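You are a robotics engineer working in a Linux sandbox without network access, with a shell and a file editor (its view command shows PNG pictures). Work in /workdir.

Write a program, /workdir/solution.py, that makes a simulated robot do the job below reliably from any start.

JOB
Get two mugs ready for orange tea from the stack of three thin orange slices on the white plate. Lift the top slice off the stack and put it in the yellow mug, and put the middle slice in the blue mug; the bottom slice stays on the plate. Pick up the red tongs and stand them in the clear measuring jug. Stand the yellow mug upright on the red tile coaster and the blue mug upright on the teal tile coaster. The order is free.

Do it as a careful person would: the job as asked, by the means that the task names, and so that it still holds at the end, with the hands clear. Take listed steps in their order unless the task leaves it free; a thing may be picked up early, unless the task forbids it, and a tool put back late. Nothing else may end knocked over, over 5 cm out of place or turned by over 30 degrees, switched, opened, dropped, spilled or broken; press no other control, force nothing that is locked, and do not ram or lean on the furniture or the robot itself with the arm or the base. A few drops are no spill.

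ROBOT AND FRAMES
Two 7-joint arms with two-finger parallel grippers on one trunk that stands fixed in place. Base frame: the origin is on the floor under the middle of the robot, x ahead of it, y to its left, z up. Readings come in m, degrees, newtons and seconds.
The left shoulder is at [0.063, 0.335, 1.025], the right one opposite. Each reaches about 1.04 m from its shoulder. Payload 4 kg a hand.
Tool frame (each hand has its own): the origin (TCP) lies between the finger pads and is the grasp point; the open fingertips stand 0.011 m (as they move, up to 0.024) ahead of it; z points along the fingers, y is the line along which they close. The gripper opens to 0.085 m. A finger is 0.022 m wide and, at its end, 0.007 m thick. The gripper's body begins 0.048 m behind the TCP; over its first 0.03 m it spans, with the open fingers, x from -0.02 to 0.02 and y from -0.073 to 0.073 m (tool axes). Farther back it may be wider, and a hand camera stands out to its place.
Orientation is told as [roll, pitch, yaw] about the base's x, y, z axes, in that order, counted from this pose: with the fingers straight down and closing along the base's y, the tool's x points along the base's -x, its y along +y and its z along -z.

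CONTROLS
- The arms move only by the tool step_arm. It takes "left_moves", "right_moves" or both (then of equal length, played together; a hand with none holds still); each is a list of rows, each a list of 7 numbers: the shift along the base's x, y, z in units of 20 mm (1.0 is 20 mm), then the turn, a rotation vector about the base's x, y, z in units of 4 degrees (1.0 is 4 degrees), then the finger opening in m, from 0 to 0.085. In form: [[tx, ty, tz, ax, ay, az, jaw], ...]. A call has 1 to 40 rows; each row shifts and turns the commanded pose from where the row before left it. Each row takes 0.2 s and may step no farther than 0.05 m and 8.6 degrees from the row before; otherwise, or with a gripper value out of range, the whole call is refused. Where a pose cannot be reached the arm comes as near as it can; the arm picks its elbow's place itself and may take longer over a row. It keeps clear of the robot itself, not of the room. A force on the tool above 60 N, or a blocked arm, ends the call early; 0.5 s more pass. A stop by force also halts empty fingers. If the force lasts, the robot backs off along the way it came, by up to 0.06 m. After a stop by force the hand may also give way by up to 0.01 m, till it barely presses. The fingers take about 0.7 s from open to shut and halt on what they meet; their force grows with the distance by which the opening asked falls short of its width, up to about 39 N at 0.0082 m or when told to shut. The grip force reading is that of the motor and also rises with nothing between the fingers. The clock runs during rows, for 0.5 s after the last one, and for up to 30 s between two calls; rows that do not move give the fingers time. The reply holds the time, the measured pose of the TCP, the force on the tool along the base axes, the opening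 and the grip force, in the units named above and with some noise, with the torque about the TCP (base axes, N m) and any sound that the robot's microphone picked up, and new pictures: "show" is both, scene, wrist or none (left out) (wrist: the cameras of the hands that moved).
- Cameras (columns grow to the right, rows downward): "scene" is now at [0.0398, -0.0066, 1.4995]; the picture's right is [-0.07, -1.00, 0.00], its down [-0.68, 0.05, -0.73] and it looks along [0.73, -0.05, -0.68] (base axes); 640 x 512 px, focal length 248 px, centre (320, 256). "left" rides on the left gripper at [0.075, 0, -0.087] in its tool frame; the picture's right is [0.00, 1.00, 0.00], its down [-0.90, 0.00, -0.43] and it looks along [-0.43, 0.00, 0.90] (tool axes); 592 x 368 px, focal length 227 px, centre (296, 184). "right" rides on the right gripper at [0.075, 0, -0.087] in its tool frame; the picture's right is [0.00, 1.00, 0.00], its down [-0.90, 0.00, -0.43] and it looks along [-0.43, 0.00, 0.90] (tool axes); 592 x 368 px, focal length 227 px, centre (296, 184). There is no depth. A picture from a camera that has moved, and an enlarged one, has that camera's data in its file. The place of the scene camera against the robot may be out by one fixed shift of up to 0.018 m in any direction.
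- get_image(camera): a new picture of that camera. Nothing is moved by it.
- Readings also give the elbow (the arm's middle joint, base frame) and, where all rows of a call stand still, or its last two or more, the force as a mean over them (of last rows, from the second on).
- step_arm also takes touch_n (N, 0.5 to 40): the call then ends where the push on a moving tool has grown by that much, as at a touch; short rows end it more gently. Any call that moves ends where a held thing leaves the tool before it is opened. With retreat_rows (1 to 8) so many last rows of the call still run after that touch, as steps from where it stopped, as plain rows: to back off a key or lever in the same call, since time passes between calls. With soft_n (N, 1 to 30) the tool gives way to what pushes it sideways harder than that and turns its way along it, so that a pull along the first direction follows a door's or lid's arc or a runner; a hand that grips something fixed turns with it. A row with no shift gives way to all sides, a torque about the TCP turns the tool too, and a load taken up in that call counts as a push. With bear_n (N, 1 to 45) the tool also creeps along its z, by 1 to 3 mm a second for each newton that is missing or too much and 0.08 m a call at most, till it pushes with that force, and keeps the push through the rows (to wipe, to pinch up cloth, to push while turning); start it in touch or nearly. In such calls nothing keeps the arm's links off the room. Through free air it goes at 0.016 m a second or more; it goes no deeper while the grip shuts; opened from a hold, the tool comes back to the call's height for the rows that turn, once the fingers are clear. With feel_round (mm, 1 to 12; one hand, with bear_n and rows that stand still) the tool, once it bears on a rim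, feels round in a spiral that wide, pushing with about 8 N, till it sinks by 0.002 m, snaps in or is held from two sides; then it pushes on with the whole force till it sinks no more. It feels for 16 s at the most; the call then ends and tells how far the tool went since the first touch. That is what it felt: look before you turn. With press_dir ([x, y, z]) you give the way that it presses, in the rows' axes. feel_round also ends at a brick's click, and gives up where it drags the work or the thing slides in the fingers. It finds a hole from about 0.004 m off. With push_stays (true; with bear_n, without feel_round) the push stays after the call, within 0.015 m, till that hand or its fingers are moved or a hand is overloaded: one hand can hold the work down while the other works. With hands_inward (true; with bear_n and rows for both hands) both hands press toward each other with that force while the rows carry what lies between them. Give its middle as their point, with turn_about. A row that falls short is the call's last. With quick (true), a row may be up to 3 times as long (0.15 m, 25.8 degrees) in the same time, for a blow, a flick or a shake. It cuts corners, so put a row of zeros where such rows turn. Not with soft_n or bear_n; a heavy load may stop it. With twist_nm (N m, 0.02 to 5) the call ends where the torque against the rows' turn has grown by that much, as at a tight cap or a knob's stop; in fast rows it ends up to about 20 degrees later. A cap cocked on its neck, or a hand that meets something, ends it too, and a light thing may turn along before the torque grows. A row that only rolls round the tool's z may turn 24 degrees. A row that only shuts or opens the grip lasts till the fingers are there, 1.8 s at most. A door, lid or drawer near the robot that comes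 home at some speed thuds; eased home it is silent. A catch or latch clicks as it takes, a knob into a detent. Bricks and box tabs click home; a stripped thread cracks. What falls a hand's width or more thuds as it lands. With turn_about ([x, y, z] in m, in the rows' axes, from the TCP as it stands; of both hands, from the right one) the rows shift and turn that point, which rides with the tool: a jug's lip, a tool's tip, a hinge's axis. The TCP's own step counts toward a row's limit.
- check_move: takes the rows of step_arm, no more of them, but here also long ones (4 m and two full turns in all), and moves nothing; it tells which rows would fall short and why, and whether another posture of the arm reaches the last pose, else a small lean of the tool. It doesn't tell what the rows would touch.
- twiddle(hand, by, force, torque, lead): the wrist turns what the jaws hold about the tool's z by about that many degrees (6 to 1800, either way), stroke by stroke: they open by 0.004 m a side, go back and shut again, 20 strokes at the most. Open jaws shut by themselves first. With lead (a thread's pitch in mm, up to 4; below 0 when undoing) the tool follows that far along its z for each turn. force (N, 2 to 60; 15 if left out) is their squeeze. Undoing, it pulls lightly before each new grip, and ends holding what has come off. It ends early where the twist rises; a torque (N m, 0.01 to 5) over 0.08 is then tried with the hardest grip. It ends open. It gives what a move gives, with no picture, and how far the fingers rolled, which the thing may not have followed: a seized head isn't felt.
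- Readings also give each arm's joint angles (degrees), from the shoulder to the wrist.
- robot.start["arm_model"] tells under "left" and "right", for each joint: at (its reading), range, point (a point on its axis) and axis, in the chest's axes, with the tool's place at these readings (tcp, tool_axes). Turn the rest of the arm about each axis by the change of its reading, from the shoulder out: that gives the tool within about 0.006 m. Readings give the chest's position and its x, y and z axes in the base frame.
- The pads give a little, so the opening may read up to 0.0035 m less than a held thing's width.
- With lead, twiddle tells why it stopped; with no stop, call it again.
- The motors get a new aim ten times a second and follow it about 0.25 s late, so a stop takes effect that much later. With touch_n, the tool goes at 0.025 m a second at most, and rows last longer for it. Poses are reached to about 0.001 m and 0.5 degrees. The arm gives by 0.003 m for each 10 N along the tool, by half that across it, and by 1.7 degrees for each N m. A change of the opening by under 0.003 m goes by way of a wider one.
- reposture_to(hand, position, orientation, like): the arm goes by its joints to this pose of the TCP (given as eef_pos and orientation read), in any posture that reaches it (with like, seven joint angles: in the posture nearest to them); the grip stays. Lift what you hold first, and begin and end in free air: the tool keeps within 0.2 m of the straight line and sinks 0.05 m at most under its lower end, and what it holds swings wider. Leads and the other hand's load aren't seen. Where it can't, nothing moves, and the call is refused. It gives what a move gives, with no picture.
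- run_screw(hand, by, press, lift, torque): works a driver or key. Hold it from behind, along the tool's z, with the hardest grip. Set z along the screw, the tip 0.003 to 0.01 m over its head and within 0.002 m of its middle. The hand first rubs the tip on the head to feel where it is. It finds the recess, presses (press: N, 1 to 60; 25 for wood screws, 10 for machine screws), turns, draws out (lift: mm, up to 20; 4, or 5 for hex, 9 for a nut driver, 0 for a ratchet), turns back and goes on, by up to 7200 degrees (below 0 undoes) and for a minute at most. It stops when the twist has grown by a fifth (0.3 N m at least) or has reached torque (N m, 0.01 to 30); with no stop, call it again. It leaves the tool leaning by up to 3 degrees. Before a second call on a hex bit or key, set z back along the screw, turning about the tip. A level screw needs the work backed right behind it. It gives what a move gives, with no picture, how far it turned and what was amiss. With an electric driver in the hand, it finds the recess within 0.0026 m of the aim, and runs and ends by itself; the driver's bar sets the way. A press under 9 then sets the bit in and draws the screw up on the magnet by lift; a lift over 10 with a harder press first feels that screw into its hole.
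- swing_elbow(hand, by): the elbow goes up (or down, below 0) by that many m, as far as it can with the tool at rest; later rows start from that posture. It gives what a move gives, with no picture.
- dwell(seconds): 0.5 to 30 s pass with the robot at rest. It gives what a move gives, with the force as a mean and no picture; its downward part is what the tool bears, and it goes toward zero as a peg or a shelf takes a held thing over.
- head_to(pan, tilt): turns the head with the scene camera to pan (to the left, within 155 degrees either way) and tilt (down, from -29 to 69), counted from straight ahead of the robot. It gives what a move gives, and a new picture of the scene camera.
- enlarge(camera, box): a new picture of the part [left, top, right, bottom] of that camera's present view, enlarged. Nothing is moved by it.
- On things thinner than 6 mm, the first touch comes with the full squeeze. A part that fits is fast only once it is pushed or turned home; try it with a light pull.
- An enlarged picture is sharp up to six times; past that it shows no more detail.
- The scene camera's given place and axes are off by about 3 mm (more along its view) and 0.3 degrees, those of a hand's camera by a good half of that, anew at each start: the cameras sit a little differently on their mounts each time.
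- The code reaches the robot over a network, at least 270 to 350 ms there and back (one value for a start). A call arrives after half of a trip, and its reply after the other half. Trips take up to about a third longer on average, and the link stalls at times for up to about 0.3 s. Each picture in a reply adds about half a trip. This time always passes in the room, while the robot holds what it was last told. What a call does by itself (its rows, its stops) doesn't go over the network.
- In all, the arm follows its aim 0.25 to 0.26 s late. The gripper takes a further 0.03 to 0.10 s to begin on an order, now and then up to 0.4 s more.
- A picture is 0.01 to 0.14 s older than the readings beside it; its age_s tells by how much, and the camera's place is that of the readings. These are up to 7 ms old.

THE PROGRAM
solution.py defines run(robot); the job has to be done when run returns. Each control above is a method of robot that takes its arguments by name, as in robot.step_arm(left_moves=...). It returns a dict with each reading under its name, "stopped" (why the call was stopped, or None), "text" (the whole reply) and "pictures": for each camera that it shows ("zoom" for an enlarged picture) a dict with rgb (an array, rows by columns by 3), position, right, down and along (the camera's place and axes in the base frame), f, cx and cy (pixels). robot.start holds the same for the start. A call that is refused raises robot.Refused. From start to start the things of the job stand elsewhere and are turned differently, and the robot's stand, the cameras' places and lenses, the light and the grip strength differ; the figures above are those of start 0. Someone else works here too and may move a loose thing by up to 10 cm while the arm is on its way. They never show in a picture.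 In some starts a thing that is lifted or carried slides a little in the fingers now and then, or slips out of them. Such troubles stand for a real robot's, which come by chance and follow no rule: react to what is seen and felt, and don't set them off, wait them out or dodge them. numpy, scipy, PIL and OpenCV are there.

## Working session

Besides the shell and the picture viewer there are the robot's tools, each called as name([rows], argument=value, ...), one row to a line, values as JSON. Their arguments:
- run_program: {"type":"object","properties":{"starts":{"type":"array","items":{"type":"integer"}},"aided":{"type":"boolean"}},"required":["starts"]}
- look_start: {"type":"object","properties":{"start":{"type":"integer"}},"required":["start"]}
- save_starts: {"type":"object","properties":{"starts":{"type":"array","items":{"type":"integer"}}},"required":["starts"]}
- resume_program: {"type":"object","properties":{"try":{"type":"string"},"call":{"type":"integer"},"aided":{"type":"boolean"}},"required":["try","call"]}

Start 0 reads:
clock: 0.0
left_eef_pos: [0.3637, 0.096, 1.2108]
left_orientation: [0.0, 0.0, 0.1]
left_force: [-0.2, 0.0, 0.9]
left_wrist_torque: [0.0, -0.02, 0.0]
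left_width: 0.0851
left_gripper_force: 0.0
left_joint angles: [28.8, 11.5, -11.9, 63.5, 2.4, 105.3, 140.2]
left_elbow: [0.1377, 0.2958, 1.4334]
right_eef_pos: [0.3104, -0.2133, 1.2109]
right_orientation: [0.0, 0.0, 0.0]
right_force: [-0.5, 0.1, 0.4]
right_wrist_torque: [-0.01, 0.01, 0.02]
right_width: 0.0853
right_gripper_force: 0.1
right_joint angles: [82.9, -8.5, 48.0, 81.2, 6.5, 104.3, 146.4]
right_elbow: [0.0592, -0.3845, 1.4423]
chest position: [0.0, 0.0001, 1.0249]
chest axes: [[1.0, 0.0004, 0.0], [-0.0004, 1.0, 0.0], [0.0, 0.0, 1.0]]
head pan, tilt: [-3.9, 43.0]
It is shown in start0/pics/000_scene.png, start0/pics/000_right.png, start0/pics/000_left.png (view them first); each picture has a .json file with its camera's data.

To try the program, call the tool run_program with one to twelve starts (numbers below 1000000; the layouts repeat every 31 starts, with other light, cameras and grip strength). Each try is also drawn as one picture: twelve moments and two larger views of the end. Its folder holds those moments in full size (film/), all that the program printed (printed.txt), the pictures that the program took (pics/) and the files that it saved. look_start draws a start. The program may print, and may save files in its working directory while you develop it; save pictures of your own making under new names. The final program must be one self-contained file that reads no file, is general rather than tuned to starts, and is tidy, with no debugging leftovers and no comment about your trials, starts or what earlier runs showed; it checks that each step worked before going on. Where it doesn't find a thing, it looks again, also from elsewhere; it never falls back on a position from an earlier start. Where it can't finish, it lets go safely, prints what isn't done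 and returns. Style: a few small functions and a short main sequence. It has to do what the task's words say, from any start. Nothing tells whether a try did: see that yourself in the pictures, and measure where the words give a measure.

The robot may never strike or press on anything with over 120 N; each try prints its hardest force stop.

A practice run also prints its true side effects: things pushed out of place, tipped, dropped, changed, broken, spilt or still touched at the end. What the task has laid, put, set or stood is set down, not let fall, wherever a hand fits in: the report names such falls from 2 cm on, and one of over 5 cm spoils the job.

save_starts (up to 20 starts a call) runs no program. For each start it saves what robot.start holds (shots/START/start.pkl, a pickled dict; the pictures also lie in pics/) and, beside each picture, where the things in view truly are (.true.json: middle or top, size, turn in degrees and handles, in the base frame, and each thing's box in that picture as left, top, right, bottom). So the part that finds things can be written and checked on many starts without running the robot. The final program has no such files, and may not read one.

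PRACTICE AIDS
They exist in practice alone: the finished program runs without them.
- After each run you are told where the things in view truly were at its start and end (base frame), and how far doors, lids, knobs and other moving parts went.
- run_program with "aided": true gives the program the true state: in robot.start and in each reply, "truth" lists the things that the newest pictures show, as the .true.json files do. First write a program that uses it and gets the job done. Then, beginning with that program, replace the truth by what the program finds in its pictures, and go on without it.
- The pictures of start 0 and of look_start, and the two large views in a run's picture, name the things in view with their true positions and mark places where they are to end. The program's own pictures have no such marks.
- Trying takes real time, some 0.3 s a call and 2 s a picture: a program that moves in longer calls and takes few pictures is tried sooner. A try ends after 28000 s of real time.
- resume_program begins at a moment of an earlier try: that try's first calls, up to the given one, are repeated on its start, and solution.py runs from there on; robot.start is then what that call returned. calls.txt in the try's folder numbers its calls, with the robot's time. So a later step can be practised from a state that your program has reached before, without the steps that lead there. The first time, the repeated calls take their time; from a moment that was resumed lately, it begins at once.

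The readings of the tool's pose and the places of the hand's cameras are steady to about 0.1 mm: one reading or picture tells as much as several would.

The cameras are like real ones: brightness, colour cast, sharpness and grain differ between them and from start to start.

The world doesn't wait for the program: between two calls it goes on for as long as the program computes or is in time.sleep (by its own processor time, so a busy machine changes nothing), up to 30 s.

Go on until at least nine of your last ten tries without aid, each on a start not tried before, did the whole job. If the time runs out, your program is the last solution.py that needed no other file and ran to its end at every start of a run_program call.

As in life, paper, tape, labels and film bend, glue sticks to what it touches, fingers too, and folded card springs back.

```bash
cd /workdir && ls -laR . | head -50 && cat start0/pics/*.json | head -200; nproc; free -g; python3 -V
```

```text
.:
total 16
drwxr-xr-x  4 agent agent 4096 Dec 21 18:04 .
drwxr-xr-x 22 root  root  4096 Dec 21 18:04 ..
drwxr-xr-x  2 agent agent 4096 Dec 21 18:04 pics
drwxr-xr-x  3 agent agent 4096 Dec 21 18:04 start0

./pics:
total 8
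drwxr-xr-x 2 agent agent 4096 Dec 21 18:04 .
drwxr-xr-x 4 agent agent 4096 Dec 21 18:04 ..

./start0:
total 12
drwxr-xr-x 3 agent agent 4096 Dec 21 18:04 .
drwxr-xr-x 4 agent agent 4096 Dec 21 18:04 ..
drwxr-xr-x 2 agent agent 4096 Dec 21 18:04 pics

./start0/pics:
total 1024
drwxr-xr-x 2 agent agent   4096 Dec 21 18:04 .
drwxr-xr-x 3 agent agent   4096 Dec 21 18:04 ..
-rw-r--r-- 1 agent agent    195 Jan  1  1970 000_left.json
-rw-r--r-- 1 agent agent 263347 Jan  1  1970 000_left.png
-rw-r--r-- 1 agent agent    195 Jan  1  1970 000_right.json
-rw-r--r-- 1 agent agent 269892 Jan  1  1970 000_right.png
-rw-r--r-- 1 agent agent    200 Jan  1  1970 000_scene.json
-rw-r--r-- 1 agent agent 491113 Jan  1  1970 000_scene.png
{"position": [0.2877, 0.0957, 1.2976], "right": [-0.0026, 1.0, 0.0011], "down": [0.9023, 0.0018, 0.4312], "along": [0.4312, 0.0021, -0.9023], "f": 226.9, "cx": 296.0, "cy": 184.0, "age_s": 0.045}{"position": [0.2357, -0.2144, 1.298], "right": [-0.0019, 1.0, 0.0013], "down": [0.9021, 0.0011, 0.4316], "along": [0.4316, 0.0019, -0.9021], "f": 226.9, "cx": 296.0, "cy": 184.0, "age_s": 0.041}{"position": [0.0398, -0.0066, 1.4995], "right": [-0.0682, -0.9977, 0.0], "down": [-0.6802, 0.0465, -0.7316], "along": [0.7299, -0.0499, -0.6818], "f": 247.6, "cx": 320.0, "cy": 256.0, "age_s": 0.032}2
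               total        used        free      shared  buff/cache   available
Mem:               3           0           3           0           0           3
Swap:              0           0           0
Python 3.13.15
```

View /workdir/start0/pics/000_scene.png

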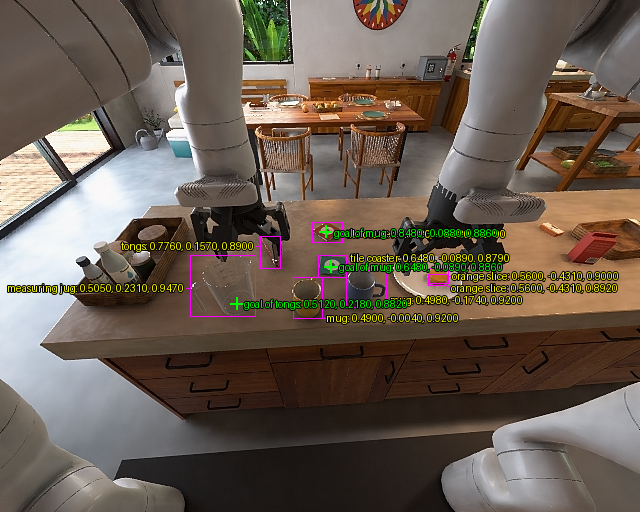

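View /workdir/start0/pics/000_right.png

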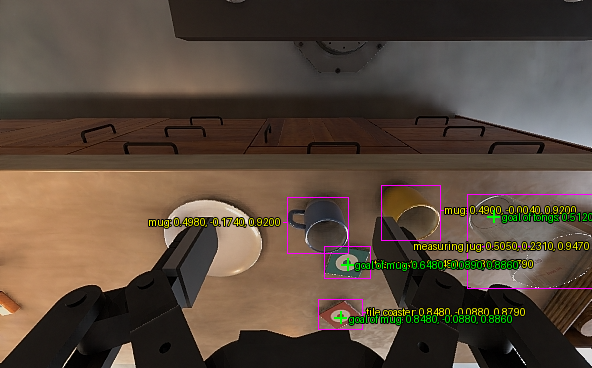

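View /workdir/start0/pics/000_left.png

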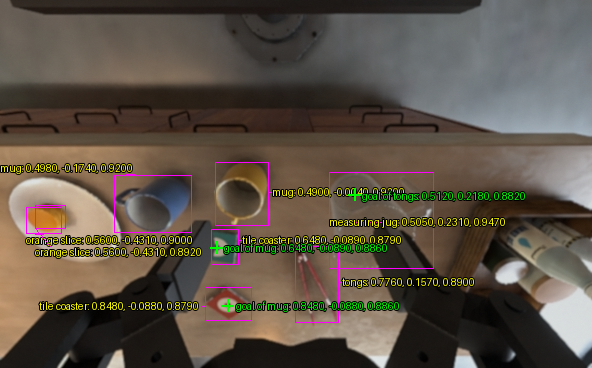

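save_starts(starts=[0,1,2,3,4,5,6,7,8,9,10,11,12,13,14,15,16,17,18,19])

```text
shots/0: start.pkl, pics/000_scene.true.json, pics/000_right.true.json, pics/000_left.true.json
shots/1: start.pkl, pics/000_scene.true.json, pics/000_right.true.json, pics/000_left.true.json
shots/2: start.pkl, pics/000_scene.true.json, pics/000_right.true.json, pics/000_left.true.json
shots/3: start.pkl, pics/000_scene.true.json, pics/000_right.true.json, pics/000_left.true.json
shots/4: start.pkl, pics/000_scene.true.json, pics/000_right.true.json, pics/000_left.true.json
shots/5: start.pkl, pics/000_scene.true.json, pics/000_right.true.json, pics/000_left.true.json
shots/6: start.pkl, pics/000_scene.true.json, pics/000_right.true.json, pics/000_left.true.json
shots/7: start.pkl, pics/000_scene.true.json, pics/000_right.true.json, pics/000_left.true.json
shots/8: start.pkl, pics/000_scene.true.json, pics/000_right.true.json, pics/000_left.true.json
shots/9: start.pkl, pics/000_scene.true.json, pics/000_right.true.json, pics/000_left.true.json
shots/10: start.pkl, pics/000_scene.true.json, pics/000_right.true.json, pics/000_left.true.json
shots/11: start.pkl, pics/000_scene.true.json, pics/000_right.true.json, pics/000_left.true.json
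shots/12: start.pkl, pics/000_scene.true.json, pics/000_right.true.json, pics/000_left.true.json
shots/13: start.pkl, pics/000_scene.true.json, pics/000_right.true.json, pics/000_left.true.json
shots/14: start.pkl, pics/000_scene.true.json, pics/000_right.true.json, pics/000_left.true.json
shots/15: start.pkl, pics/000_scene.true.json, pics/000_right.true.json, pics/000_left.true.json
shots/16: start.pkl, pics/000_scene.true.json, pics/000_right.true.json, pics/000_left.true.json
shots/17: start.pkl, pics/000_scene.true.json, pics/000_right.true.json, pics/000_left.true.json
shots/18: start.pkl, pics/000_scene.true.json, pics/000_right.true.json, pics/000_left.true.json
shots/19: start.pkl, pics/000_scene.true.json, pics/000_right.true.json, pics/000_left.true.json
```

```bash
cd /workdir && ls -R shots | head -30; python3 -c "
import cv2, scipy, numpy, PIL; print(cv2.__version__, scipy.__version__, numpy.__version__, PIL.__version__)"; pip list 2>/dev/null
```

```text
shots:
0
1
10
11
12
13
14
15
16
17
18
19
2
3
4
5
6
7
8
9

shots/0:
pics
start.pkl

shots/0/pics:
000_left.json
000_left.png
000_left.true.json
4.12.0 1.16.1 2.3.5 12.3.0
```

```bash
cd /workdir && cat shots/0/pics/000_scene.true.json; echo; cat shots/0/pics/000_left.true.json; echo; python3 -c "
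import pickle
s=pickle.load(open('shots/0/start.pkl','rb'))
for k,v in s.items():
    if k=='pictures':
        for c,p in v.items(): print(c,{a:(b.shape if a=='rgb' else b) for a,b in p.items()})
    else: print(k,':',v)
"
```

```text
{"time_s": 0.0, "things": [{"name": "orange slice", "centre": [0.56, -0.431, 0.9], "size": [0.06, 0.06, 0.008], "yaw": 90.0, "tilt": 0, "foot_top_z": [0.896, 0.904], "box": [429, 268, 448, 283]}, {"name": "mug", "centre": [0.49, -0.004, 0.92], "size": [0.117, 0.078, 0.09], "yaw": -19.0, "tilt": 0, "foot_top_z": [0.875, 0.965], "box": [293, 277, 322, 318]}, {"name": "orange slice", "centre": [0.56, -0.431, 0.892], "size": [0.06, 0.06, 0.008], "yaw": 90.0, "tilt": 0, "foot_top_z": [0.888, 0.896], "box": [428, 274, 447, 285]}, {"name": "mug", "centre": [0.498, -0.174, 0.92], "size": [0.117, 0.078, 0.09], "yaw": -103.0, "tilt": 0, "foot_top_z": [0.875, 0.965], "box": [346, 270, 386, 307]}, {"name": "tongs", "centre": [0.776, 0.157, 0.89], "size": [0.269, 0.045, 0.03], "yaw": 16.0, "tilt": 0, "foot_top_z": [0.875, 0.905], "handles": [[0.75, 0.134, 0.89]], "box": [260, 236, 280, 268]}, {"name": "measuring jug", "centre": [0.505, 0.231, 0.947], "size": [0.173, 0.12, 0.145], "yaw": 120.0, "tilt": 0, "foot_top_z": [0.875, 1.02], "handles": [[0.464, 0.3, 0.955]], "box": [190, 255, 255, 316]}, {"name": "tile coaster", "centre": [0.848, -0.088, 0.879], "size": [0.09, 0.09, 0.008], "yaw": 41.0, "tilt": 0, "foot_top_z": [0.875, 0.883], "box": [312, 222, 342, 242]}, {"name": "tile coaster", "centre": [0.648, -0.089, 0.879], "size": [0.09, 0.09, 0.008], "yaw": 79.0, "tilt": 0, "foot_top_z": [0.875, 0.883], "box": [318, 255, 346, 277]}]}
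{"time_s": 0.0, "things": [{"name": "orange slice", "centre": [0.56, -0.431, 0.9], "size": [0.06, 0.06, 0.008], "yaw": 90.0, "tilt": 0, "foot_top_z": [0.896, 0.904], "box": [26, 207, 61, 233]}, {"name": "mug", "centre": [0.49, -0.004, 0.92], "size": [0.117, 0.078, 0.09], "yaw": -19.0, "tilt": 0, "foot_top_z": [0.875, 0.965], "box": [215, 162, 268, 225]}, {"name": "orange slice", "centre": [0.56, -0.431, 0.892], "size": [0.06, 0.06, 0.008], "yaw": 90.0, "tilt": 0, "foot_top_z": [0.888, 0.896], "box": [35, 205, 65, 228]}, {"name": "mug", "centre": [0.498, -0.174, 0.92], "size": [0.117, 0.078, 0.09], "yaw": -103.0, "tilt": 0, "foot_top_z": [0.875, 0.965], "box": [114, 175, 191, 232]}, {"name": "tongs", "centre": [0.776, 0.157, 0.89], "size": [0.269, 0.045, 0.03], "yaw": 16.0, "tilt": 0, "foot_top_z": [0.875, 0.905], "handles": [[0.75, 0.134, 0.89]], "box": [295, 246, 338, 322]}, {"name": "measuring jug", "centre": [0.505, 0.231, 0.947], "size": [0.173, 0.12, 0.145], "yaw": 120.0, "tilt": 0, "foot_top_z": [0.875, 1.02], "handles": [[0.464, 0.3, 0.955]], "box": [329, 172, 433, 268]}, {"name": "tile coaster", "centre": [0.848, -0.088, 0.879], "size": [0.09, 0.09, 0.008], "yaw": 41.0, "tilt": 0, "foot_top_z": [0.875, 0.883], "box": [205, 287, 251, 320]}, {"name": "tile coaster", "centre": [0.648, -0.089, 0.879], "size": [0.09, 0.09, 0.008], "yaw": 79.0, "tilt": 0, "foot_top_z": [0.875, 0.883], "box": [211, 229, 238, 264]}]}
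stopped : None
text : clock: 0.0
left_eef_pos: [0.3637, 0.096, 1.2108]
left_orientation: [0.0, 0.0, 0.1]
left_force: [-0.2, 0.0, 0.9]
left_wrist_torque: [0.0, -0.02, 0.0]
left_width: 0.0851
left_gripper_force: 0.0
left_joint angles: [28.8, 11.5, -11.9, 63.5, 2.4, 105.3, 140.2]
left_elbow: [0.1377, 0.2958, 1.4334]
right_eef_pos: [0.3104, -0.2133, 1.2109]
right_orientation: [0.0, 0.0, 0.0]
right_force: [-0.5, 0.1, 0.4]
right_wrist_torque: [-0.01, 0.01, 0.02]
right_width: 0.0853
right_gripper_force: 0.1
right_joint angles: [82.9, -8.5, 48.0, 81.2, 6.5, 104.3, 146.4]
right_elbow: [0.0592, -0.3845, 1.4423]
chest position: [0.0, 0.0001, 1.0249]
chest axes: [[1.0, 0.0004, 0.0], [-0.0004, 1.0, 0.0], [0.0, 0.0, 1.0]]
head pan, tilt: [-3.9, 43.0]
clock : 0.0
left_eef_pos : [0.3637, 0.096, 1.2108]
left_orientation : [0.0, 0.0, 0.1]
left_force : [-0.2, 0.0, 0.9]
left_wrist_torque : [0.0, -0.02, 0.0]
left_width : 0.0851
left_gripper_force : 0.0
left_joint angles : [28.8, 11.5, -11.9, 63.5, 2.4, 105.3, 140.2]
left_elbow : [0.1377, 0.2958, 1.4334]
right_eef_pos : [0.3104, -0.2133, 1.2109]
right_orientation : [0.0, 0.0, 0.0]
right_force : [-0.5, 0.1, 0.4]
right_wrist_torque : [-0.01, 0.01, 0.02]
right_width : 0.0853
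right_gripper_force : 0.1
right_joint angles : [82.9, -8.5, 48.0, 81.2, 6.5, 104.3, 146.4]
right_elbow : [0.0592, -0.3845, 1.4423]
chest position : [0.0, 0.0001, 1.0249]
chest axes : [[1.0, 0.0004, 0.0], [-0.0004, 1.0, 0.0], [0.0, 0.0, 1.0]]
head pan, tilt : [-3.9, 43.0]
scene {'position': array([ 0.0398, -0.0066,  1.4995]), 'right': array([-0.0682, -0.9977,  0.    ]), 'down': array([-0.6802,  0.0465, -0.7316]), 'along': array([ 0.7299, -0.0499, -0.6818]), 'f': 247.6, 'cx': 320.0, 'cy': 256.0, 'age_s': 0.032, 'rgb': (512, 640, 3)}
right {'position': array([ 0.2357, -0.2144,  1.298 ]), 'right': array([-0.0019,  1.    ,  0.0013]), 'down': array([0.9021, 0.0011, 0.4316]), 'along': array([ 0.4316,  0.0019, -0.9021]), 'f': 226.9, 'cx': 296.0, 'cy': 184.0, 'age_s': 0.041, 'rgb': (368, 592, 3)}
left {'position': array([0.2877, 0.0957, 1.2976]), 'right': array([-0.0026,  1.    ,  0.0011]), 'down': array([0.9023, 0.0018, 0.4312]), 'along': array([ 0.4312,  0.0021, -0.9023]), 'f': 226.9, 'cx': 296.0, 'cy': 184.0, 'age_s': 0.045, 'rgb': (368, 592, 3)}
arm_model : {'left': {'at': [28.75, 11.47, -11.9, 63.5, 2.44, 105.26, 140.17], 'range': [[-175.0, 175.0], [-126.0, 126.0], [-175.0, 175.0], [2.0, 145.0], [-175.0, 175.0], [-117.0, 117.0], [-175.0, 175.0]], 'point': [[0.06, 0.33, -0.1284], [0.0626, 0.3347, 0.0], [0.1023, 0.3202, 0.2062], [0.1349, 0.2952, 0.4126], [0.2853, 0.1617, 0.4677], [0.3637, 0.0962, 0.4956], [0.3636, 0.096, 0.3282]], 'axis': [[0.0, 0.0, -1.0], [0.481, 0.8767, 0.0], [0.1744, -0.0957, 0.98], [0.6479, 0.7606, -0.041], [0.7414, -0.6173, 0.2632], [0.6398, 0.7685, 0.0001], [0.0001, 0.0, -1.0]], 'slides': [False, False, False, False, False, False, False], 'tcp': [0.3636, 0.096, 0.1861], 'tool_axes': [[-1.0, -0.0009, -0.0001], [-0.0009, 1.0, 0.0], [0.0001, 0.0, -1.0]]},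 'right': {'at': [82.93, -8.47, 47.98, 81.23, 6.49, 104.34, 146.37], 'range': [[-175.0, 175.0], [-126.0, 126.0], [-175.0, 175.0], [2.0, 145.0], [-175.0, 175.0], [-117.0, 117.0], [-175.0, 175.0]], 'point': [[0.06, -0.33, -0.1284], [0.0653, -0.3307, 0.0], [0.0678, -0.3622, 0.2081], [0.0604, -0.3878, 0.4169], [0.2248, -0.2707, 0.4693], [0.3101, -0.2137, 0.4956], [0.3101, -0.2135, 0.3281]], 'axis': [[0.0, 0.0, 1.0], [-0.9924, 0.1231, 0.0], [0.0181, 0.1462, -0.9891], [-0.5739, 0.8116, 0.1094], [-0.8064, -0.5368, -0.2482], [-0.5541, 0.8325, -0.0001], [-0.0005, -0.0003, 1.0]], 'slides': [False, False, False, False, False, False, False], 'tcp': [0.3102, -0.2135, 0.1861], 'tool_axes': [[-1.0, -0.0003, -0.0005], [-0.0003, 1.0, 0.0003], [0.0005, 0.0003, -1.0]]}}
```

```bash
cd /workdir && cat > tools_list.py <<'E'
import json,glob,pickle,sys
for s in sorted(int(p.split('/')[1]) for p in glob.glob('shots/*')):
    seen={}
    for c in ['scene','left','right']:
        try: t=json.load(open(f'shots/{s}/pics/000_{c}.true.json'))
        except: continue
        for th in t['things']:
            seen[(th['name'],tuple(th['centre']))]=th
    st=pickle.load(open(f'shots/{s}/start.pkl','rb'))
    print('==',s,st['left_eef_pos'],st['right_eef_pos'],st['chest position'],st['chest axes'][0],st['head pan, tilt'],st['pictures']['scene']['position'],[p['f'] for p in st['pictures'].values()])
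    for k in sorted(seen):
        th=seen[k]; print('   ',th['name'],th['centre'],th['size'],th['yaw'],th['foot_top_z'],th.get('handles',''))
E
python3 tools_list.py
```

```text
== 0 [0.3637, 0.096, 1.2108] [0.3104, -0.2133, 1.2109] [0.0, 0.0001, 1.0249] [1.0, 0.0004, 0.0] [-3.9, 43.0] [ 0.0398 -0.0066  1.4995] [247.6, 226.9, 226.9]
    measuring jug [0.505, 0.231, 0.947] [0.173, 0.12, 0.145] 120.0 [0.875, 1.02] [[0.464, 0.3, 0.955]]
    mug [0.49, -0.004, 0.92] [0.117, 0.078, 0.09] -19.0 [0.875, 0.965] 
    mug [0.498, -0.174, 0.92] [0.117, 0.078, 0.09] -103.0 [0.875, 0.965] 
    orange slice [0.56, -0.431, 0.892] [0.06, 0.06, 0.008] 90.0 [0.888, 0.896] 
    orange slice [0.56, -0.431, 0.9] [0.06, 0.06, 0.008] 90.0 [0.896, 0.904] 
    tile coaster [0.648, -0.089, 0.879] [0.09, 0.09, 0.008] 79.0 [0.875, 0.883] 
    tile coaster [0.848, -0.088, 0.879] [0.09, 0.09, 0.008] 41.0 [0.875, 0.883] 
    tongs [0.776, 0.157, 0.89] [0.269, 0.045, 0.03] 16.0 [0.875, 0.905] [[0.75, 0.134, 0.89]]
== 1 [0.3371, 0.167, 1.211] [0.3464, -0.1468, 1.2113] [0.0, -0.0001, 1.0248] [1.0, 0.0004, 0.0] [10.5, 39.2] [0.0418 0.0182 1.5059] [262.4, 226.9, 226.9]
    fruit plate [0.577, -0.24, 0.884] [0.22, 0.22, 0.017] 90.0 [0.875, 0.892] 
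    measuring jug [0.48, 0.386, 0.947] [0.173, 0.12, 0.145] -112.0 [0.875, 1.02] [[0.45, 0.311, 0.955]]
    mug [0.487, -0.009, 0.92] [0.117, 0.078, 0.09] 83.0 [0.875, 0.965] 
    mug [0.632, 0.03, 0.92] [0.117, 0.078, 0.09] 42.0 [0.875, 0.965] 
    orange slice [0.56, -0.27, 0.884] [0.06, 0.06, 0.008] 90.0 [0.88, 0.888] 
    orange slice [0.56, -0.27, 0.892] [0.06, 0.06, 0.008] 90.0 [0.888, 0.896] 
    orange slice [0.56, -0.27, 0.9] [0.06, 0.06, 0.008] 90.0 [0.896, 0.904] 
    tile coaster [0.751, 0.236, 0.879] [0.09, 0.09, 0.008] -95.0 [0.875, 0.883] 
    tile coaster [0.768, -0.148, 0.879] [0.09, 0.09, 0.008] -84.0 [0.875, 0.883] 
    tongs [0.642, 0.285, 0.89] [0.269, 0.045, 0.03] 90.0 [0.875, 0.905] [[0.657, 0.253, 0.89]]
== 2 [0.3376, 0.1657, 1.2473] [0.3487, -0.1412, 1.211] [-0.0001, -0.0, 1.0249] [1.0, 0.0, 0.0] [11.0, 53.7] [0.0266 0.0161 1.4827] [266.0, 226.9, 226.9]
    fruit plate [0.514, -0.28, 0.884] [0.22, 0.22, 0.017] 90.0 [0.875, 0.892] 
    measuring jug [0.453, 0.368, 0.947] [0.173, 0.12, 0.145] -84.0 [0.875, 1.02] [[0.462, 0.288, 0.955]]
    mug [0.435, 0.081, 0.92] [0.117, 0.078, 0.09] 92.0 [0.875, 0.965] 
    mug [0.571, 0.007, 0.92] [0.117, 0.078, 0.09] 52.0 [0.875, 0.965] 
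    orange slice [0.497, -0.31, 0.884] [0.06, 0.06, 0.008] 90.0 [0.88, 0.888] 
    orange slice [0.497, -0.31, 0.892] [0.06, 0.06, 0.008] 90.0 [0.888, 0.896] 
    orange slice [0.497, -0.31, 0.9] [0.06, 0.06, 0.008] 90.0 [0.896, 0.904] 
    tile coaster [0.708, -0.116, 0.879] [0.09, 0.09, 0.008] -19.0 [0.875, 0.883] 
    tile coaster [0.721, 0.108, 0.879] [0.09, 0.09, 0.008] -26.0 [0.875, 0.883] 
    tongs [0.701, 0.36, 0.89] [0.269, 0.045, 0.03] -151.0 [0.875, 0.905] [[0.722, 0.388, 0.89]]
== 3 [0.3626, 0.1007, 1.211] [0.3501, -0.1377, 1.2109] [0.0, -0.0001, 1.0247] [1.0, 0.0004, 0.0] [7.9, 47.4] [0.0347 0.0127 1.4923] [301.7, 226.9, 226.9]
    measuring jug [0.455, 0.406, 0.947] [0.173, 0.12, 0.145] 87.0 [0.875, 1.02] [[0.459, 0.486, 0.955]]
    mug [0.51, -0.17, 0.92] [0.117, 0.078, 0.09] -164.0 [0.875, 0.965] 
    mug [0.547, 0.017, 0.92] [0.117, 0.078, 0.09] 112.0 [0.875, 0.965] 
    orange slice [0.56, -0.389, 0.892] [0.06, 0.06, 0.008] 90.0 [0.888, 0.896] 
    orange slice [0.56, -0.389, 0.9] [0.06, 0.06, 0.008] 90.0 [0.896, 0.904] 
    tile coaster [0.699, 0.003, 0.879] [0.09, 0.09, 0.008] 84.0 [0.875, 0.883] 
    tile coaster [0.845, -0.304, 0.879] [0.09, 0.09, 0.008] -95.0 [0.875, 0.883] 
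    tongs [0.599, 0.273, 0.89] [0.269, 0.045, 0.03] 108.0 [0.875, 0.905] [[0.622, 0.247, 0.89]]
== 4 [0.3578, 0.1163, 1.2112] [0.2911, -0.5889, 1.2111] [-0.0001, 0.0, 1.0246] [1.0, 0.0, 0.0] [-3.3, 43.2] [ 0.0397 -0.0056  1.4992] [290.4, 226.9, 226.9]
    measuring jug [0.515, 0.227, 0.947] [0.173, 0.12, 0.145] -108.0 [0.875, 1.02] [[0.49, 0.151, 0.955]]
    mug [0.597, -0.015, 0.92] [0.117, 0.078, 0.09] 71.0 [0.875, 0.965] 
    mug [0.624, -0.163, 0.92] [0.117, 0.078, 0.09] 170.0 [0.875, 0.965] 
    orange slice [0.698, -0.46, 0.892] [0.06, 0.06, 0.008] 90.0 [0.888, 0.896] 
    orange slice [0.698, -0.46, 0.9] [0.06, 0.06, 0.008] 90.0 [0.896, 0.904] 
    tile coaster [0.932, -0.098, 0.879] [0.09, 0.09, 0.008] 156.0 [0.875, 0.883] 
    tile coaster [0.978, -0.225, 0.879] [0.09, 0.09, 0.008] -97.0 [0.875, 0.883] 
    tongs [0.983, 0.226, 0.89] [0.269, 0.045, 0.03] -146.0 [0.875, 0.905] [[1.002, 0.255, 0.89]]
== 5 [0.3405, 0.1599, 1.2111] [0.355, -0.1245, 1.211] [0.0002, 0.0001, 1.0247] [1.0, 0.0, 0.0] [8.4, 44.9] [0.0372 0.0138 1.4963] [278.3, 226.9, 226.9]
    fruit plate [0.515, -0.28, 0.884] [0.22, 0.22, 0.017] 90.0 [0.875, 0.892] 
    measuring jug [0.478, 0.328, 0.947] [0.173, 0.12, 0.145] -54.0 [0.875, 1.02] [[0.525, 0.263, 0.955]]
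    mug [0.435, -0.032, 0.92] [0.117, 0.078, 0.09] -93.0 [0.875, 0.965] 
    mug [0.5, 0.131, 0.92] [0.117, 0.078, 0.09] -93.0 [0.875, 0.965] 
    orange slice [0.498, -0.31, 0.884] [0.06, 0.06, 0.008] 90.0 [0.88, 0.888] 
    orange slice [0.498, -0.31, 0.892] [0.06, 0.06, 0.008] 90.0 [0.888, 0.896] 
    orange slice [0.498, -0.31, 0.9] [0.06, 0.06, 0.008] 90.0 [0.896, 0.904] 
    tile coaster [0.741, -0.233, 0.879] [0.09, 0.09, 0.008] -92.0 [0.875, 0.883] 
    tile coaster [0.806, -0.075, 0.879] [0.09, 0.09, 0.008] 175.0 [0.875, 0.883] 
    tongs [0.749, 0.283, 0.89] [0.269, 0.045, 0.03] -159.0 [0.875, 0.905] [[0.773, 0.308, 0.89]]
== 6 [0.3718, 0.0572, 1.2375] [0.3594, -0.2877, 1.2108] [0.0001, 0.0002, 1.0248] [1.0, 0.0004, 0.0] [-15.4, 38.0] [ 0.0409 -0.0267  1.508 ] [248.6, 226.9, 226.9]
    fruit plate [0.577, -0.431, 0.884] [0.22, 0.22, 0.017] 90.0 [0.875, 0.892] 
    measuring jug [0.52, 0.136, 0.947] [0.173, 0.12, 0.145] -89.0 [0.875, 1.02] [[0.522, 0.055, 0.955]]
    mug [0.477, -0.231, 0.92] [0.117, 0.078, 0.09] -44.0 [0.875, 0.965] 
    mug [0.511, -0.052, 0.92] [0.117, 0.078, 0.09] -70.0 [0.875, 0.965] 
    orange slice [0.56, -0.461, 0.884] [0.06, 0.06, 0.008] 90.0 [0.88, 0.888] 
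    orange slice [0.56, -0.461, 0.892] [0.06, 0.06, 0.008] 90.0 [0.888, 0.896] 
    orange slice [0.56, -0.461, 0.9] [0.06, 0.06, 0.008] 90.0 [0.896, 0.904] 
    tile coaster [0.677, -0.241, 0.879] [0.09, 0.09, 0.008] 55.0 [0.875, 0.883] 
    tile coaster [0.844, -0.119, 0.879] [0.09, 0.09, 0.008] 34.0 [0.875, 0.883] 
    tongs [0.748, 0.238, 0.89] [0.269, 0.045, 0.03] 177.0 [0.875, 0.905] [[0.781, 0.252, 0.89]]
== 7 [0.3619, 0.1025, 1.211] [0.3404, -0.1598, 1.2112] [-0.0001, 0.0001, 1.0247] [1.0, 0.0004, 0.0] [3.8, 46.1] [0.0366 0.0063 1.4943] [284.8, 226.9, 226.9]
    measuring jug [0.54, 0.382, 0.947] [0.173, 0.12, 0.145] -91.0 [0.875, 1.02] [[0.539, 0.301, 0.955]]
    mug [0.454, 0.057, 0.92] [0.117, 0.078, 0.09] 14.0 [0.875, 0.965] 
    mug [0.507, -0.169, 0.92] [0.117, 0.078, 0.09] -131.0 [0.875, 0.965] 
    orange slice [0.56, -0.452, 0.892] [0.06, 0.06, 0.008] 90.0 [0.888, 0.896] 
    orange slice [0.56, -0.452, 0.9] [0.06, 0.06, 0.008] 90.0 [0.896, 0.904] 
    tile coaster [0.681, -0.18, 0.879] [0.09, 0.09, 0.008] -4.0 [0.875, 0.883] 
    tile coaster [0.734, 0.064, 0.879] [0.09, 0.09, 0.008] 170.0 [0.875, 0.883] 
    tongs [0.64, -0.043, 0.89] [0.269, 0.045, 0.03] 177.0 [0.875, 0.905] [[0.673, -0.03, 0.89]]
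== 8 [0.3552, 0.1241, 1.211] [0.3487, -0.1414, 1.2386] [-0.0001, -0.0001, 1.0247] [1.0, 0.0, 0.0] [1.0, 54.1] [0.0276 0.0015 1.482 ] [280.6, 226.9, 226.9]
    measuring jug [0.466, 0.187, 0.947] [0.173, 0.12, 0.145] 75.0 [0.875, 1.02] [[0.487, 0.265, 0.955]]
    mug [0.45, 0.008, 0.92] [0.117, 0.078, 0.09] 90.0 [0.875, 0.965] 
    mug [0.49, -0.137, 0.92] [0.117, 0.078, 0.09] -114.0 [0.875, 0.965] 
    orange slice [0.503, -0.41, 0.892] [0.06, 0.06, 0.008] 90.0 [0.888, 0.896] 
    orange slice [0.503, -0.41, 0.9] [0.06, 0.06, 0.008] 90.0 [0.896, 0.904] 
    tile coaster [0.659, -0.042, 0.879] [0.09, 0.09, 0.008] 32.0 [0.875, 0.883] 
    tile coaster [0.818, -0.044, 0.879] [0.09, 0.09, 0.008] -116.0 [0.875, 0.883] 
    tongs [0.788, 0.313, 0.89] [0.269, 0.045, 0.03] -154.0 [0.875, 0.905] [[0.81, 0.34, 0.89]]
== 9 [0.3216, 0.1955, 1.2366] [0.3678, -0.0789, 1.2113] [-0.0001, 0.0002, 1.0247] [1.0, 0.0, 0.0] [13.6, 53.0] [0.0267 0.02   1.4837] [320.3, 226.9, 226.9]
    fruit plate [0.577, -0.234, 0.884] [0.22, 0.22, 0.017] 90.0 [0.875, 0.892] 
    measuring jug [0.474, 0.435, 0.947] [0.173, 0.12, 0.145] 90.0 [0.875, 1.02] [[0.474, 0.515, 0.955]]
    mug [0.502, 0.018, 0.92] [0.117, 0.078, 0.09] -17.0 [0.875, 0.965] 
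    mug [0.506, 0.269, 0.92] [0.117, 0.078, 0.09] 176.0 [0.875, 0.965] 
    orange slice [0.56, -0.264, 0.884] [0.06, 0.06, 0.008] 90.0 [0.88, 0.888] 
    orange slice [0.56, -0.264, 0.892] [0.06, 0.06, 0.008] 90.0 [0.888, 0.896] 
    orange slice [0.56, -0.264, 0.9] [0.06, 0.06, 0.008] 90.0 [0.896, 0.904] 
    tile coaster [0.798, 0.098, 0.879] [0.09, 0.09, 0.008] 37.0 [0.875, 0.883] 
    tile coaster [0.857, -0.066, 0.879] [0.09, 0.09, 0.008] -50.0 [0.875, 0.883] 
    tongs [0.735, 0.322, 0.89] [0.269, 0.045, 0.03] 5.0 [0.875, 0.905] [[0.704, 0.305, 0.89]]
== 10 [0.3662, 0.0857, 1.2337] [0.3655, -0.2793, 1.211] [0.0001, 0.0, 1.0247] [1.0, 0.0, 0.0] [-1.3, 44.8] [ 0.0382 -0.0022  1.4964] [317.8, 226.9, 226.9]
    fruit plate [0.577, -0.45, 0.884] [0.22, 0.22, 0.017] 90.0 [0.875, 0.892] 
    measuring jug [0.503, 0.266, 0.947] [0.173, 0.12, 0.145] 70.0 [0.875, 1.02] [[0.53, 0.341, 0.955]]
    mug [0.542, -0.278, 0.92] [0.117, 0.078, 0.09] -170.0 [0.875, 0.965] 
    mug [0.549, 0.06, 0.92] [0.117, 0.078, 0.09] -167.0 [0.875, 0.965] 
    orange slice [0.56, -0.48, 0.884] [0.06, 0.06, 0.008] 90.0 [0.88, 0.888] 
    orange slice [0.56, -0.48, 0.892] [0.06, 0.06, 0.008] 90.0 [0.888, 0.896] 
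    orange slice [0.56, -0.48, 0.9] [0.06, 0.06, 0.008] 90.0 [0.896, 0.904] 
    tile coaster [0.611, -0.125, 0.879] [0.09, 0.09, 0.008] -93.0 [0.875, 0.883] 
    tile coaster [0.769, -0.468, 0.879] [0.09, 0.09, 0.008] 156.0 [0.875, 0.883] 
    tongs [0.739, 0.147, 0.89] [0.269, 0.045, 0.03] -47.0 [0.875, 0.905] [[0.707, 0.16, 0.89]]
== 11 [0.3358, 0.1698, 1.211] [0.3487, -0.1414, 1.2403] [-0.0001, 0.0001, 1.0249] [1.0, 0.0, 0.0] [4.7, 39.7] [0.0428 0.0082 1.5051] [281.0, 226.9, 226.9]
    measuring jug [0.57, 0.299, 0.947] [0.173, 0.12, 0.145] -137.0 [0.875, 1.02] [[0.512, 0.244, 0.955]]
    mug [0.468, 0.12, 0.92] [0.117, 0.078, 0.09] -163.0 [0.875, 0.965] 
    mug [0.553, -0.1, 0.92] [0.117, 0.078, 0.09] 128.0 [0.875, 0.965] 
    orange slice [0.652, -0.36, 0.892] [0.06, 0.06, 0.008] 90.0 [0.888, 0.896] 
    orange slice [0.652, -0.36, 0.9] [0.06, 0.06, 0.008] 90.0 [0.896, 0.904] 
    tile coaster [0.897, 0.127, 0.879] [0.09, 0.09, 0.008] 106.0 [0.875, 0.883] 
    tile coaster [0.93, -0.009, 0.879] [0.09, 0.09, 0.008] -56.0 [0.875, 0.883] 
    tongs [0.792, 0.147, 0.89] [0.269, 0.045, 0.03] 95.0 [0.875, 0.905] [[0.809, 0.116, 0.89]]
== 12 [0.3438, 0.1525, 1.2381] [0.3636, -0.0971, 1.211] [0.0, 0.0001, 1.0249] [1.0, 0.0, 0.0] [2.6, 36.7] [0.0454 0.0046 1.5102] [251.7, 226.9, 226.9]
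    fruit plate [0.532, -0.33, 0.884] [0.22, 0.22, 0.017] 90.0 [0.875, 0.892] 
    measuring jug [0.47, 0.345, 0.947] [0.173, 0.12, 0.145] -110.0 [0.875, 1.02] [[0.443, 0.27, 0.955]]
    mug [0.478, 0.141, 0.92] [0.117, 0.078, 0.09] -89.0 [0.875, 0.965] 
    mug [0.543, -0.09, 0.92] [0.117, 0.078, 0.09] -162.0 [0.875, 0.965] 
    orange slice [0.515, -0.36, 0.884] [0.06, 0.06, 0.008] 90.0 [0.88, 0.888] 
    orange slice [0.515, -0.36, 0.892] [0.06, 0.06, 0.008] 90.0 [0.888, 0.896] 
    orange slice [0.515, -0.36, 0.9] [0.06, 0.06, 0.008] 90.0 [0.896, 0.904] 
    tile coaster [0.768, -0.114, 0.879] [0.09, 0.09, 0.008] 76.0 [0.875, 0.883] 
    tile coaster [0.843, 0.063, 0.879] [0.09, 0.09, 0.008] -4.0 [0.875, 0.883] 
    tongs [0.731, 0.268, 0.89] [0.269, 0.045, 0.03] -53.0 [0.875, 0.905] [[0.7, 0.284, 0.89]]
== 13 [0.3461, 0.1475, 1.2111] [0.3539, -0.128, 1.211] [0.0, -0.0001, 1.0248] [1.0, 0.0, 0.0] [4.9, 48.3] [0.0341 0.0077 1.4908] [256.4, 226.9, 226.9]
    fruit plate [0.511, -0.38, 0.884] [0.22, 0.22, 0.017] 90.0 [0.875, 0.892] 
    measuring jug [0.481, 0.281, 0.947] [0.173, 0.12, 0.145] -138.0 [0.875, 1.02] [[0.422, 0.227, 0.955]]
    mug [0.446, -0.142, 0.92] [0.117, 0.078, 0.09] -93.0 [0.875, 0.965] 
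    mug [0.473, 0.079, 0.92] [0.117, 0.078, 0.09] -127.0 [0.875, 0.965] 
    orange slice [0.494, -0.41, 0.892] [0.06, 0.06, 0.008] 90.0 [0.888, 0.896] 
    orange slice [0.494, -0.41, 0.9] [0.06, 0.06, 0.008] 90.0 [0.896, 0.904] 
    tile coaster [0.567, -0.096, 0.879] [0.09, 0.09, 0.008] 178.0 [0.875, 0.883] 
    tile coaster [0.755, 0.038, 0.879] [0.09, 0.09, 0.008] -124.0 [0.875, 0.883] 
    tongs [0.669, 0.25, 0.89] [0.269, 0.045, 0.03] -69.0 [0.875, 0.905] [[0.644, 0.274, 0.89]]
== 14 [0.3608, 0.1065, 1.211] [0.3026, -0.5826, 1.2111] [0.0001, 0.0001, 1.0247] [1.0, 0.0, 0.0] [3.1, 46.4] [0.0365 0.0049 1.4939] [246.5, 226.9, 226.9]
    measuring jug [0.653, 0.291, 0.947] [0.173, 0.12, 0.145] 58.0 [0.875, 1.02] [[0.696, 0.359, 0.955]]
    mug [0.511, -0.016, 0.92] [0.117, 0.078, 0.09] -24.0 [0.875, 0.965] 
    mug [0.674, -0.111, 0.92] [0.117, 0.078, 0.09] 89.0 [0.875, 0.965] 
    orange slice [0.717, -0.41, 0.892] [0.06, 0.06, 0.008] 90.0 [0.888, 0.896] 
    orange slice [0.717, -0.41, 0.9] [0.06, 0.06, 0.008] 90.0 [0.896, 0.904] 
    tile coaster [0.708, 0.081, 0.879] [0.09, 0.09, 0.008] 91.0 [0.875, 0.883] 
    tile coaster [0.944, -0.138, 0.879] [0.09, 0.09, 0.008] 144.0 [0.875, 0.883] 
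    tongs [0.891, 0.092, 0.89] [0.269, 0.045, 0.03] -70.0 [0.875, 0.905] [[0.866, 0.116, 0.89]]
== 15 [0.3357, 0.1699, 1.211] [0.3611, -0.1053, 1.2417] [-0.0001, 0.0001, 1.0249] [1.0, 0.0, 0.0] [8.4, 46.8] [0.0352 0.0134 1.4932] [261.8, 226.9, 226.9]
    measuring jug [0.517, 0.408, 0.947] [0.173, 0.12, 0.145] -71.0 [0.875, 1.02] [[0.544, 0.332, 0.955]]
    mug [0.446, -0.081, 0.92] [0.117, 0.078, 0.09] -87.0 [0.875, 0.965] 
    mug [0.532, 0.154, 0.92] [0.117, 0.078, 0.09] -7.0 [0.875, 0.965] 
    orange slice [0.56, -0.332, 0.892] [0.06, 0.06, 0.008] 90.0 [0.888, 0.896] 
    orange slice [0.56, -0.332, 0.9] [0.06, 0.06, 0.008] 90.0 [0.896, 0.904] 
    tile coaster [0.77, 0.092, 0.879] [0.09, 0.09, 0.008] -48.0 [0.875, 0.883] 
    tile coaster [0.857, -0.055, 0.879] [0.09, 0.09, 0.008] -162.0 [0.875, 0.883] 
    tongs [0.718, 0.426, 0.89] [0.269, 0.045, 0.03] 107.0 [0.875, 0.905] [[0.741, 0.4, 0.89]]
== 16 [0.3152, 0.2056, 1.2109] [0.3568, -0.1193, 1.2113] [0.0, 0.0, 1.0246] [1.0, 0.0, 0.0] [13.0, 46.7] [0.0339 0.0208 1.4933] [302.3, 226.9, 226.9]
    fruit plate [0.61, -0.28, 0.884] [0.22, 0.22, 0.017] 90.0 [0.875, 0.892] 
    measuring jug [0.482, 0.432, 0.947] [0.173, 0.12, 0.145] 91.0 [0.875, 1.02] [[0.481, 0.512, 0.955]]
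    mug [0.527, 0.213, 0.92] [0.117, 0.078, 0.09] -4.0 [0.875, 0.965] 
    mug [0.573, -0.046, 0.92] [0.117, 0.078, 0.09] 175.0 [0.875, 0.965] 
    orange slice [0.593, -0.31, 0.884] [0.06, 0.06, 0.008] 90.0 [0.88, 0.888] 
    orange slice [0.593, -0.31, 0.892] [0.06, 0.06, 0.008] 90.0 [0.888, 0.896] 
    orange slice [0.593, -0.31, 0.9] [0.06, 0.06, 0.008] 90.0 [0.896, 0.904] 
    tile coaster [0.818, -0.12, 0.879] [0.09, 0.09, 0.008] 68.0 [0.875, 0.883] 
    tile coaster [0.835, 0.03, 0.879] [0.09, 0.09, 0.008] 119.0 [0.875, 0.883] 
    tongs [0.771, 0.381, 0.89] [0.269, 0.045, 0.03] 67.0 [0.875, 0.905] [[0.772, 0.346, 0.89]]
== 17 [0.3596, 0.1104, 1.211] [0.3406, -0.1599, 1.2108] [-0.0001, 0.0001, 1.0249] [1.0, 0.0, 0.0] [-10.0, 44.7] [ 0.037  -0.0163  1.4967] [270.8, 226.9, 226.9]
    measuring jug [0.503, 0.153, 0.947] [0.173, 0.12, 0.145] -146.0 [0.875, 1.02] [[0.437, 0.107, 0.955]]
    mug [0.481, -0.181, 0.92] [0.117, 0.078, 0.09] -96.0 [0.875, 0.965] 
    mug [0.509, -0.049, 0.92] [0.117, 0.078, 0.09] -173.0 [0.875, 0.965] 
    orange slice [0.56, -0.442, 0.892] [0.06, 0.06, 0.008] 90.0 [0.888, 0.896] 
    orange slice [0.56, -0.442, 0.9] [0.06, 0.06, 0.008] 90.0 [0.896, 0.904] 
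    tile coaster [0.691, -0.052, 0.879] [0.09, 0.09, 0.008] 77.0 [0.875, 0.883] 
    tile coaster [0.711, 0.084, 0.879] [0.09, 0.09, 0.008] 9.0 [0.875, 0.883] 
    tongs [0.825, 0.187, 0.89] [0.269, 0.045, 0.03] -95.0 [0.875, 0.905] [[0.813, 0.22, 0.89]]
== 18 [0.354, 0.1274, 1.2469] [0.334, -0.1731, 1.2111] [0.0, 0.0001, 1.0247] [1.0, 0.0004, 0.0] [6.8, 37.7] [0.044  0.012  1.5085] [253.3, 226.9, 226.9]
    measuring jug [0.491, 0.311, 0.947] [0.173, 0.12, 0.145] -70.0 [0.875, 1.02] [[0.518, 0.236, 0.955]]
    mug [0.481, 0.026, 0.92] [0.117, 0.078, 0.09] -15.0 [0.875, 0.965] 
    mug [0.544, -0.174, 0.92] [0.117, 0.078, 0.09] 53.0 [0.875, 0.965] 
    orange slice [0.56, -0.414, 0.892] [0.06, 0.06, 0.008] 90.0 [0.888, 0.896] 
    orange slice [0.56, -0.414, 0.9] [0.06, 0.06, 0.008] 90.0 [0.896, 0.904] 
    tile coaster [0.786, 0.1, 0.879] [0.09, 0.09, 0.008] 23.0 [0.875, 0.883] 
    tile coaster [0.802, -0.289, 0.879] [0.09, 0.09, 0.008] 28.0 [0.875, 0.883] 
    tongs [0.624, 0.135, 0.89] [0.269, 0.045, 0.03] -91.0 [0.875, 0.905] [[0.61, 0.167, 0.89]]
== 19 [0.3552, 0.1239, 1.2454] [0.2973, -0.5874, 1.2111] [-0.0, -0.0001, 1.0247] [1.0, 0.0, 0.0] [8.2, 52.5] [0.0287 0.0122 1.4843] [263.9, 226.9, 226.9]
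    measuring jug [0.567, 0.226, 0.947] [0.173, 0.12, 0.145] 100.0 [0.875, 1.02] [[0.554, 0.306, 0.955]]
    mug [0.477, -0.203, 0.92] [0.117, 0.078, 0.09] -61.0 [0.875, 0.965] 
    mug [0.57, 0.07, 0.92] [0.117, 0.078, 0.09] -173.0 [0.875, 0.965] 
    orange slice [0.669, -0.36, 0.892] [0.06, 0.06, 0.008] 90.0 [0.888, 0.896] 
    orange slice [0.669, -0.36, 0.9] [0.06, 0.06, 0.008] 90.0 [0.896, 0.904] 
    tile coaster [0.799, -0.09, 0.879] [0.09, 0.09, 0.008] 158.0 [0.875, 0.883] 
    tile coaster [0.887, -0.254, 0.879] [0.09, 0.09, 0.008] -166.0 [0.875, 0.883] 
    tongs [0.773, 0.303, 0.89] [0.269, 0.045, 0.03] -46.0 [0.875, 0.905] [[0.74, 0.316, 0.89]]
```

```bash
cd /workdir && mkdir -p v && python3 -c "
import pickle,numpy as np,cv2
for g in range(3):
    ims=[]
    for s in range(g*6,g*6+6):
        st=pickle.load(open(f'shots/{s}/start.pkl','rb'))
        im=st['pictures']['scene']['rgb'][130:400].copy()
        im=cv2.resize(im,None,fx=1.5,fy=1.5,interpolation=cv2.INTER_CUBIC)
        cv2.putText(im,str(s),(5,20),0,0.7,(255,255,0),2)
        ims.append(im)
    M=np.vstack([np.hstack(ims[i:i+2]) for i in (0,2,4)])
    cv2.imwrite(f'v/sc{g}.png',M[...,::-1])
"
```

```text
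(no output)
```

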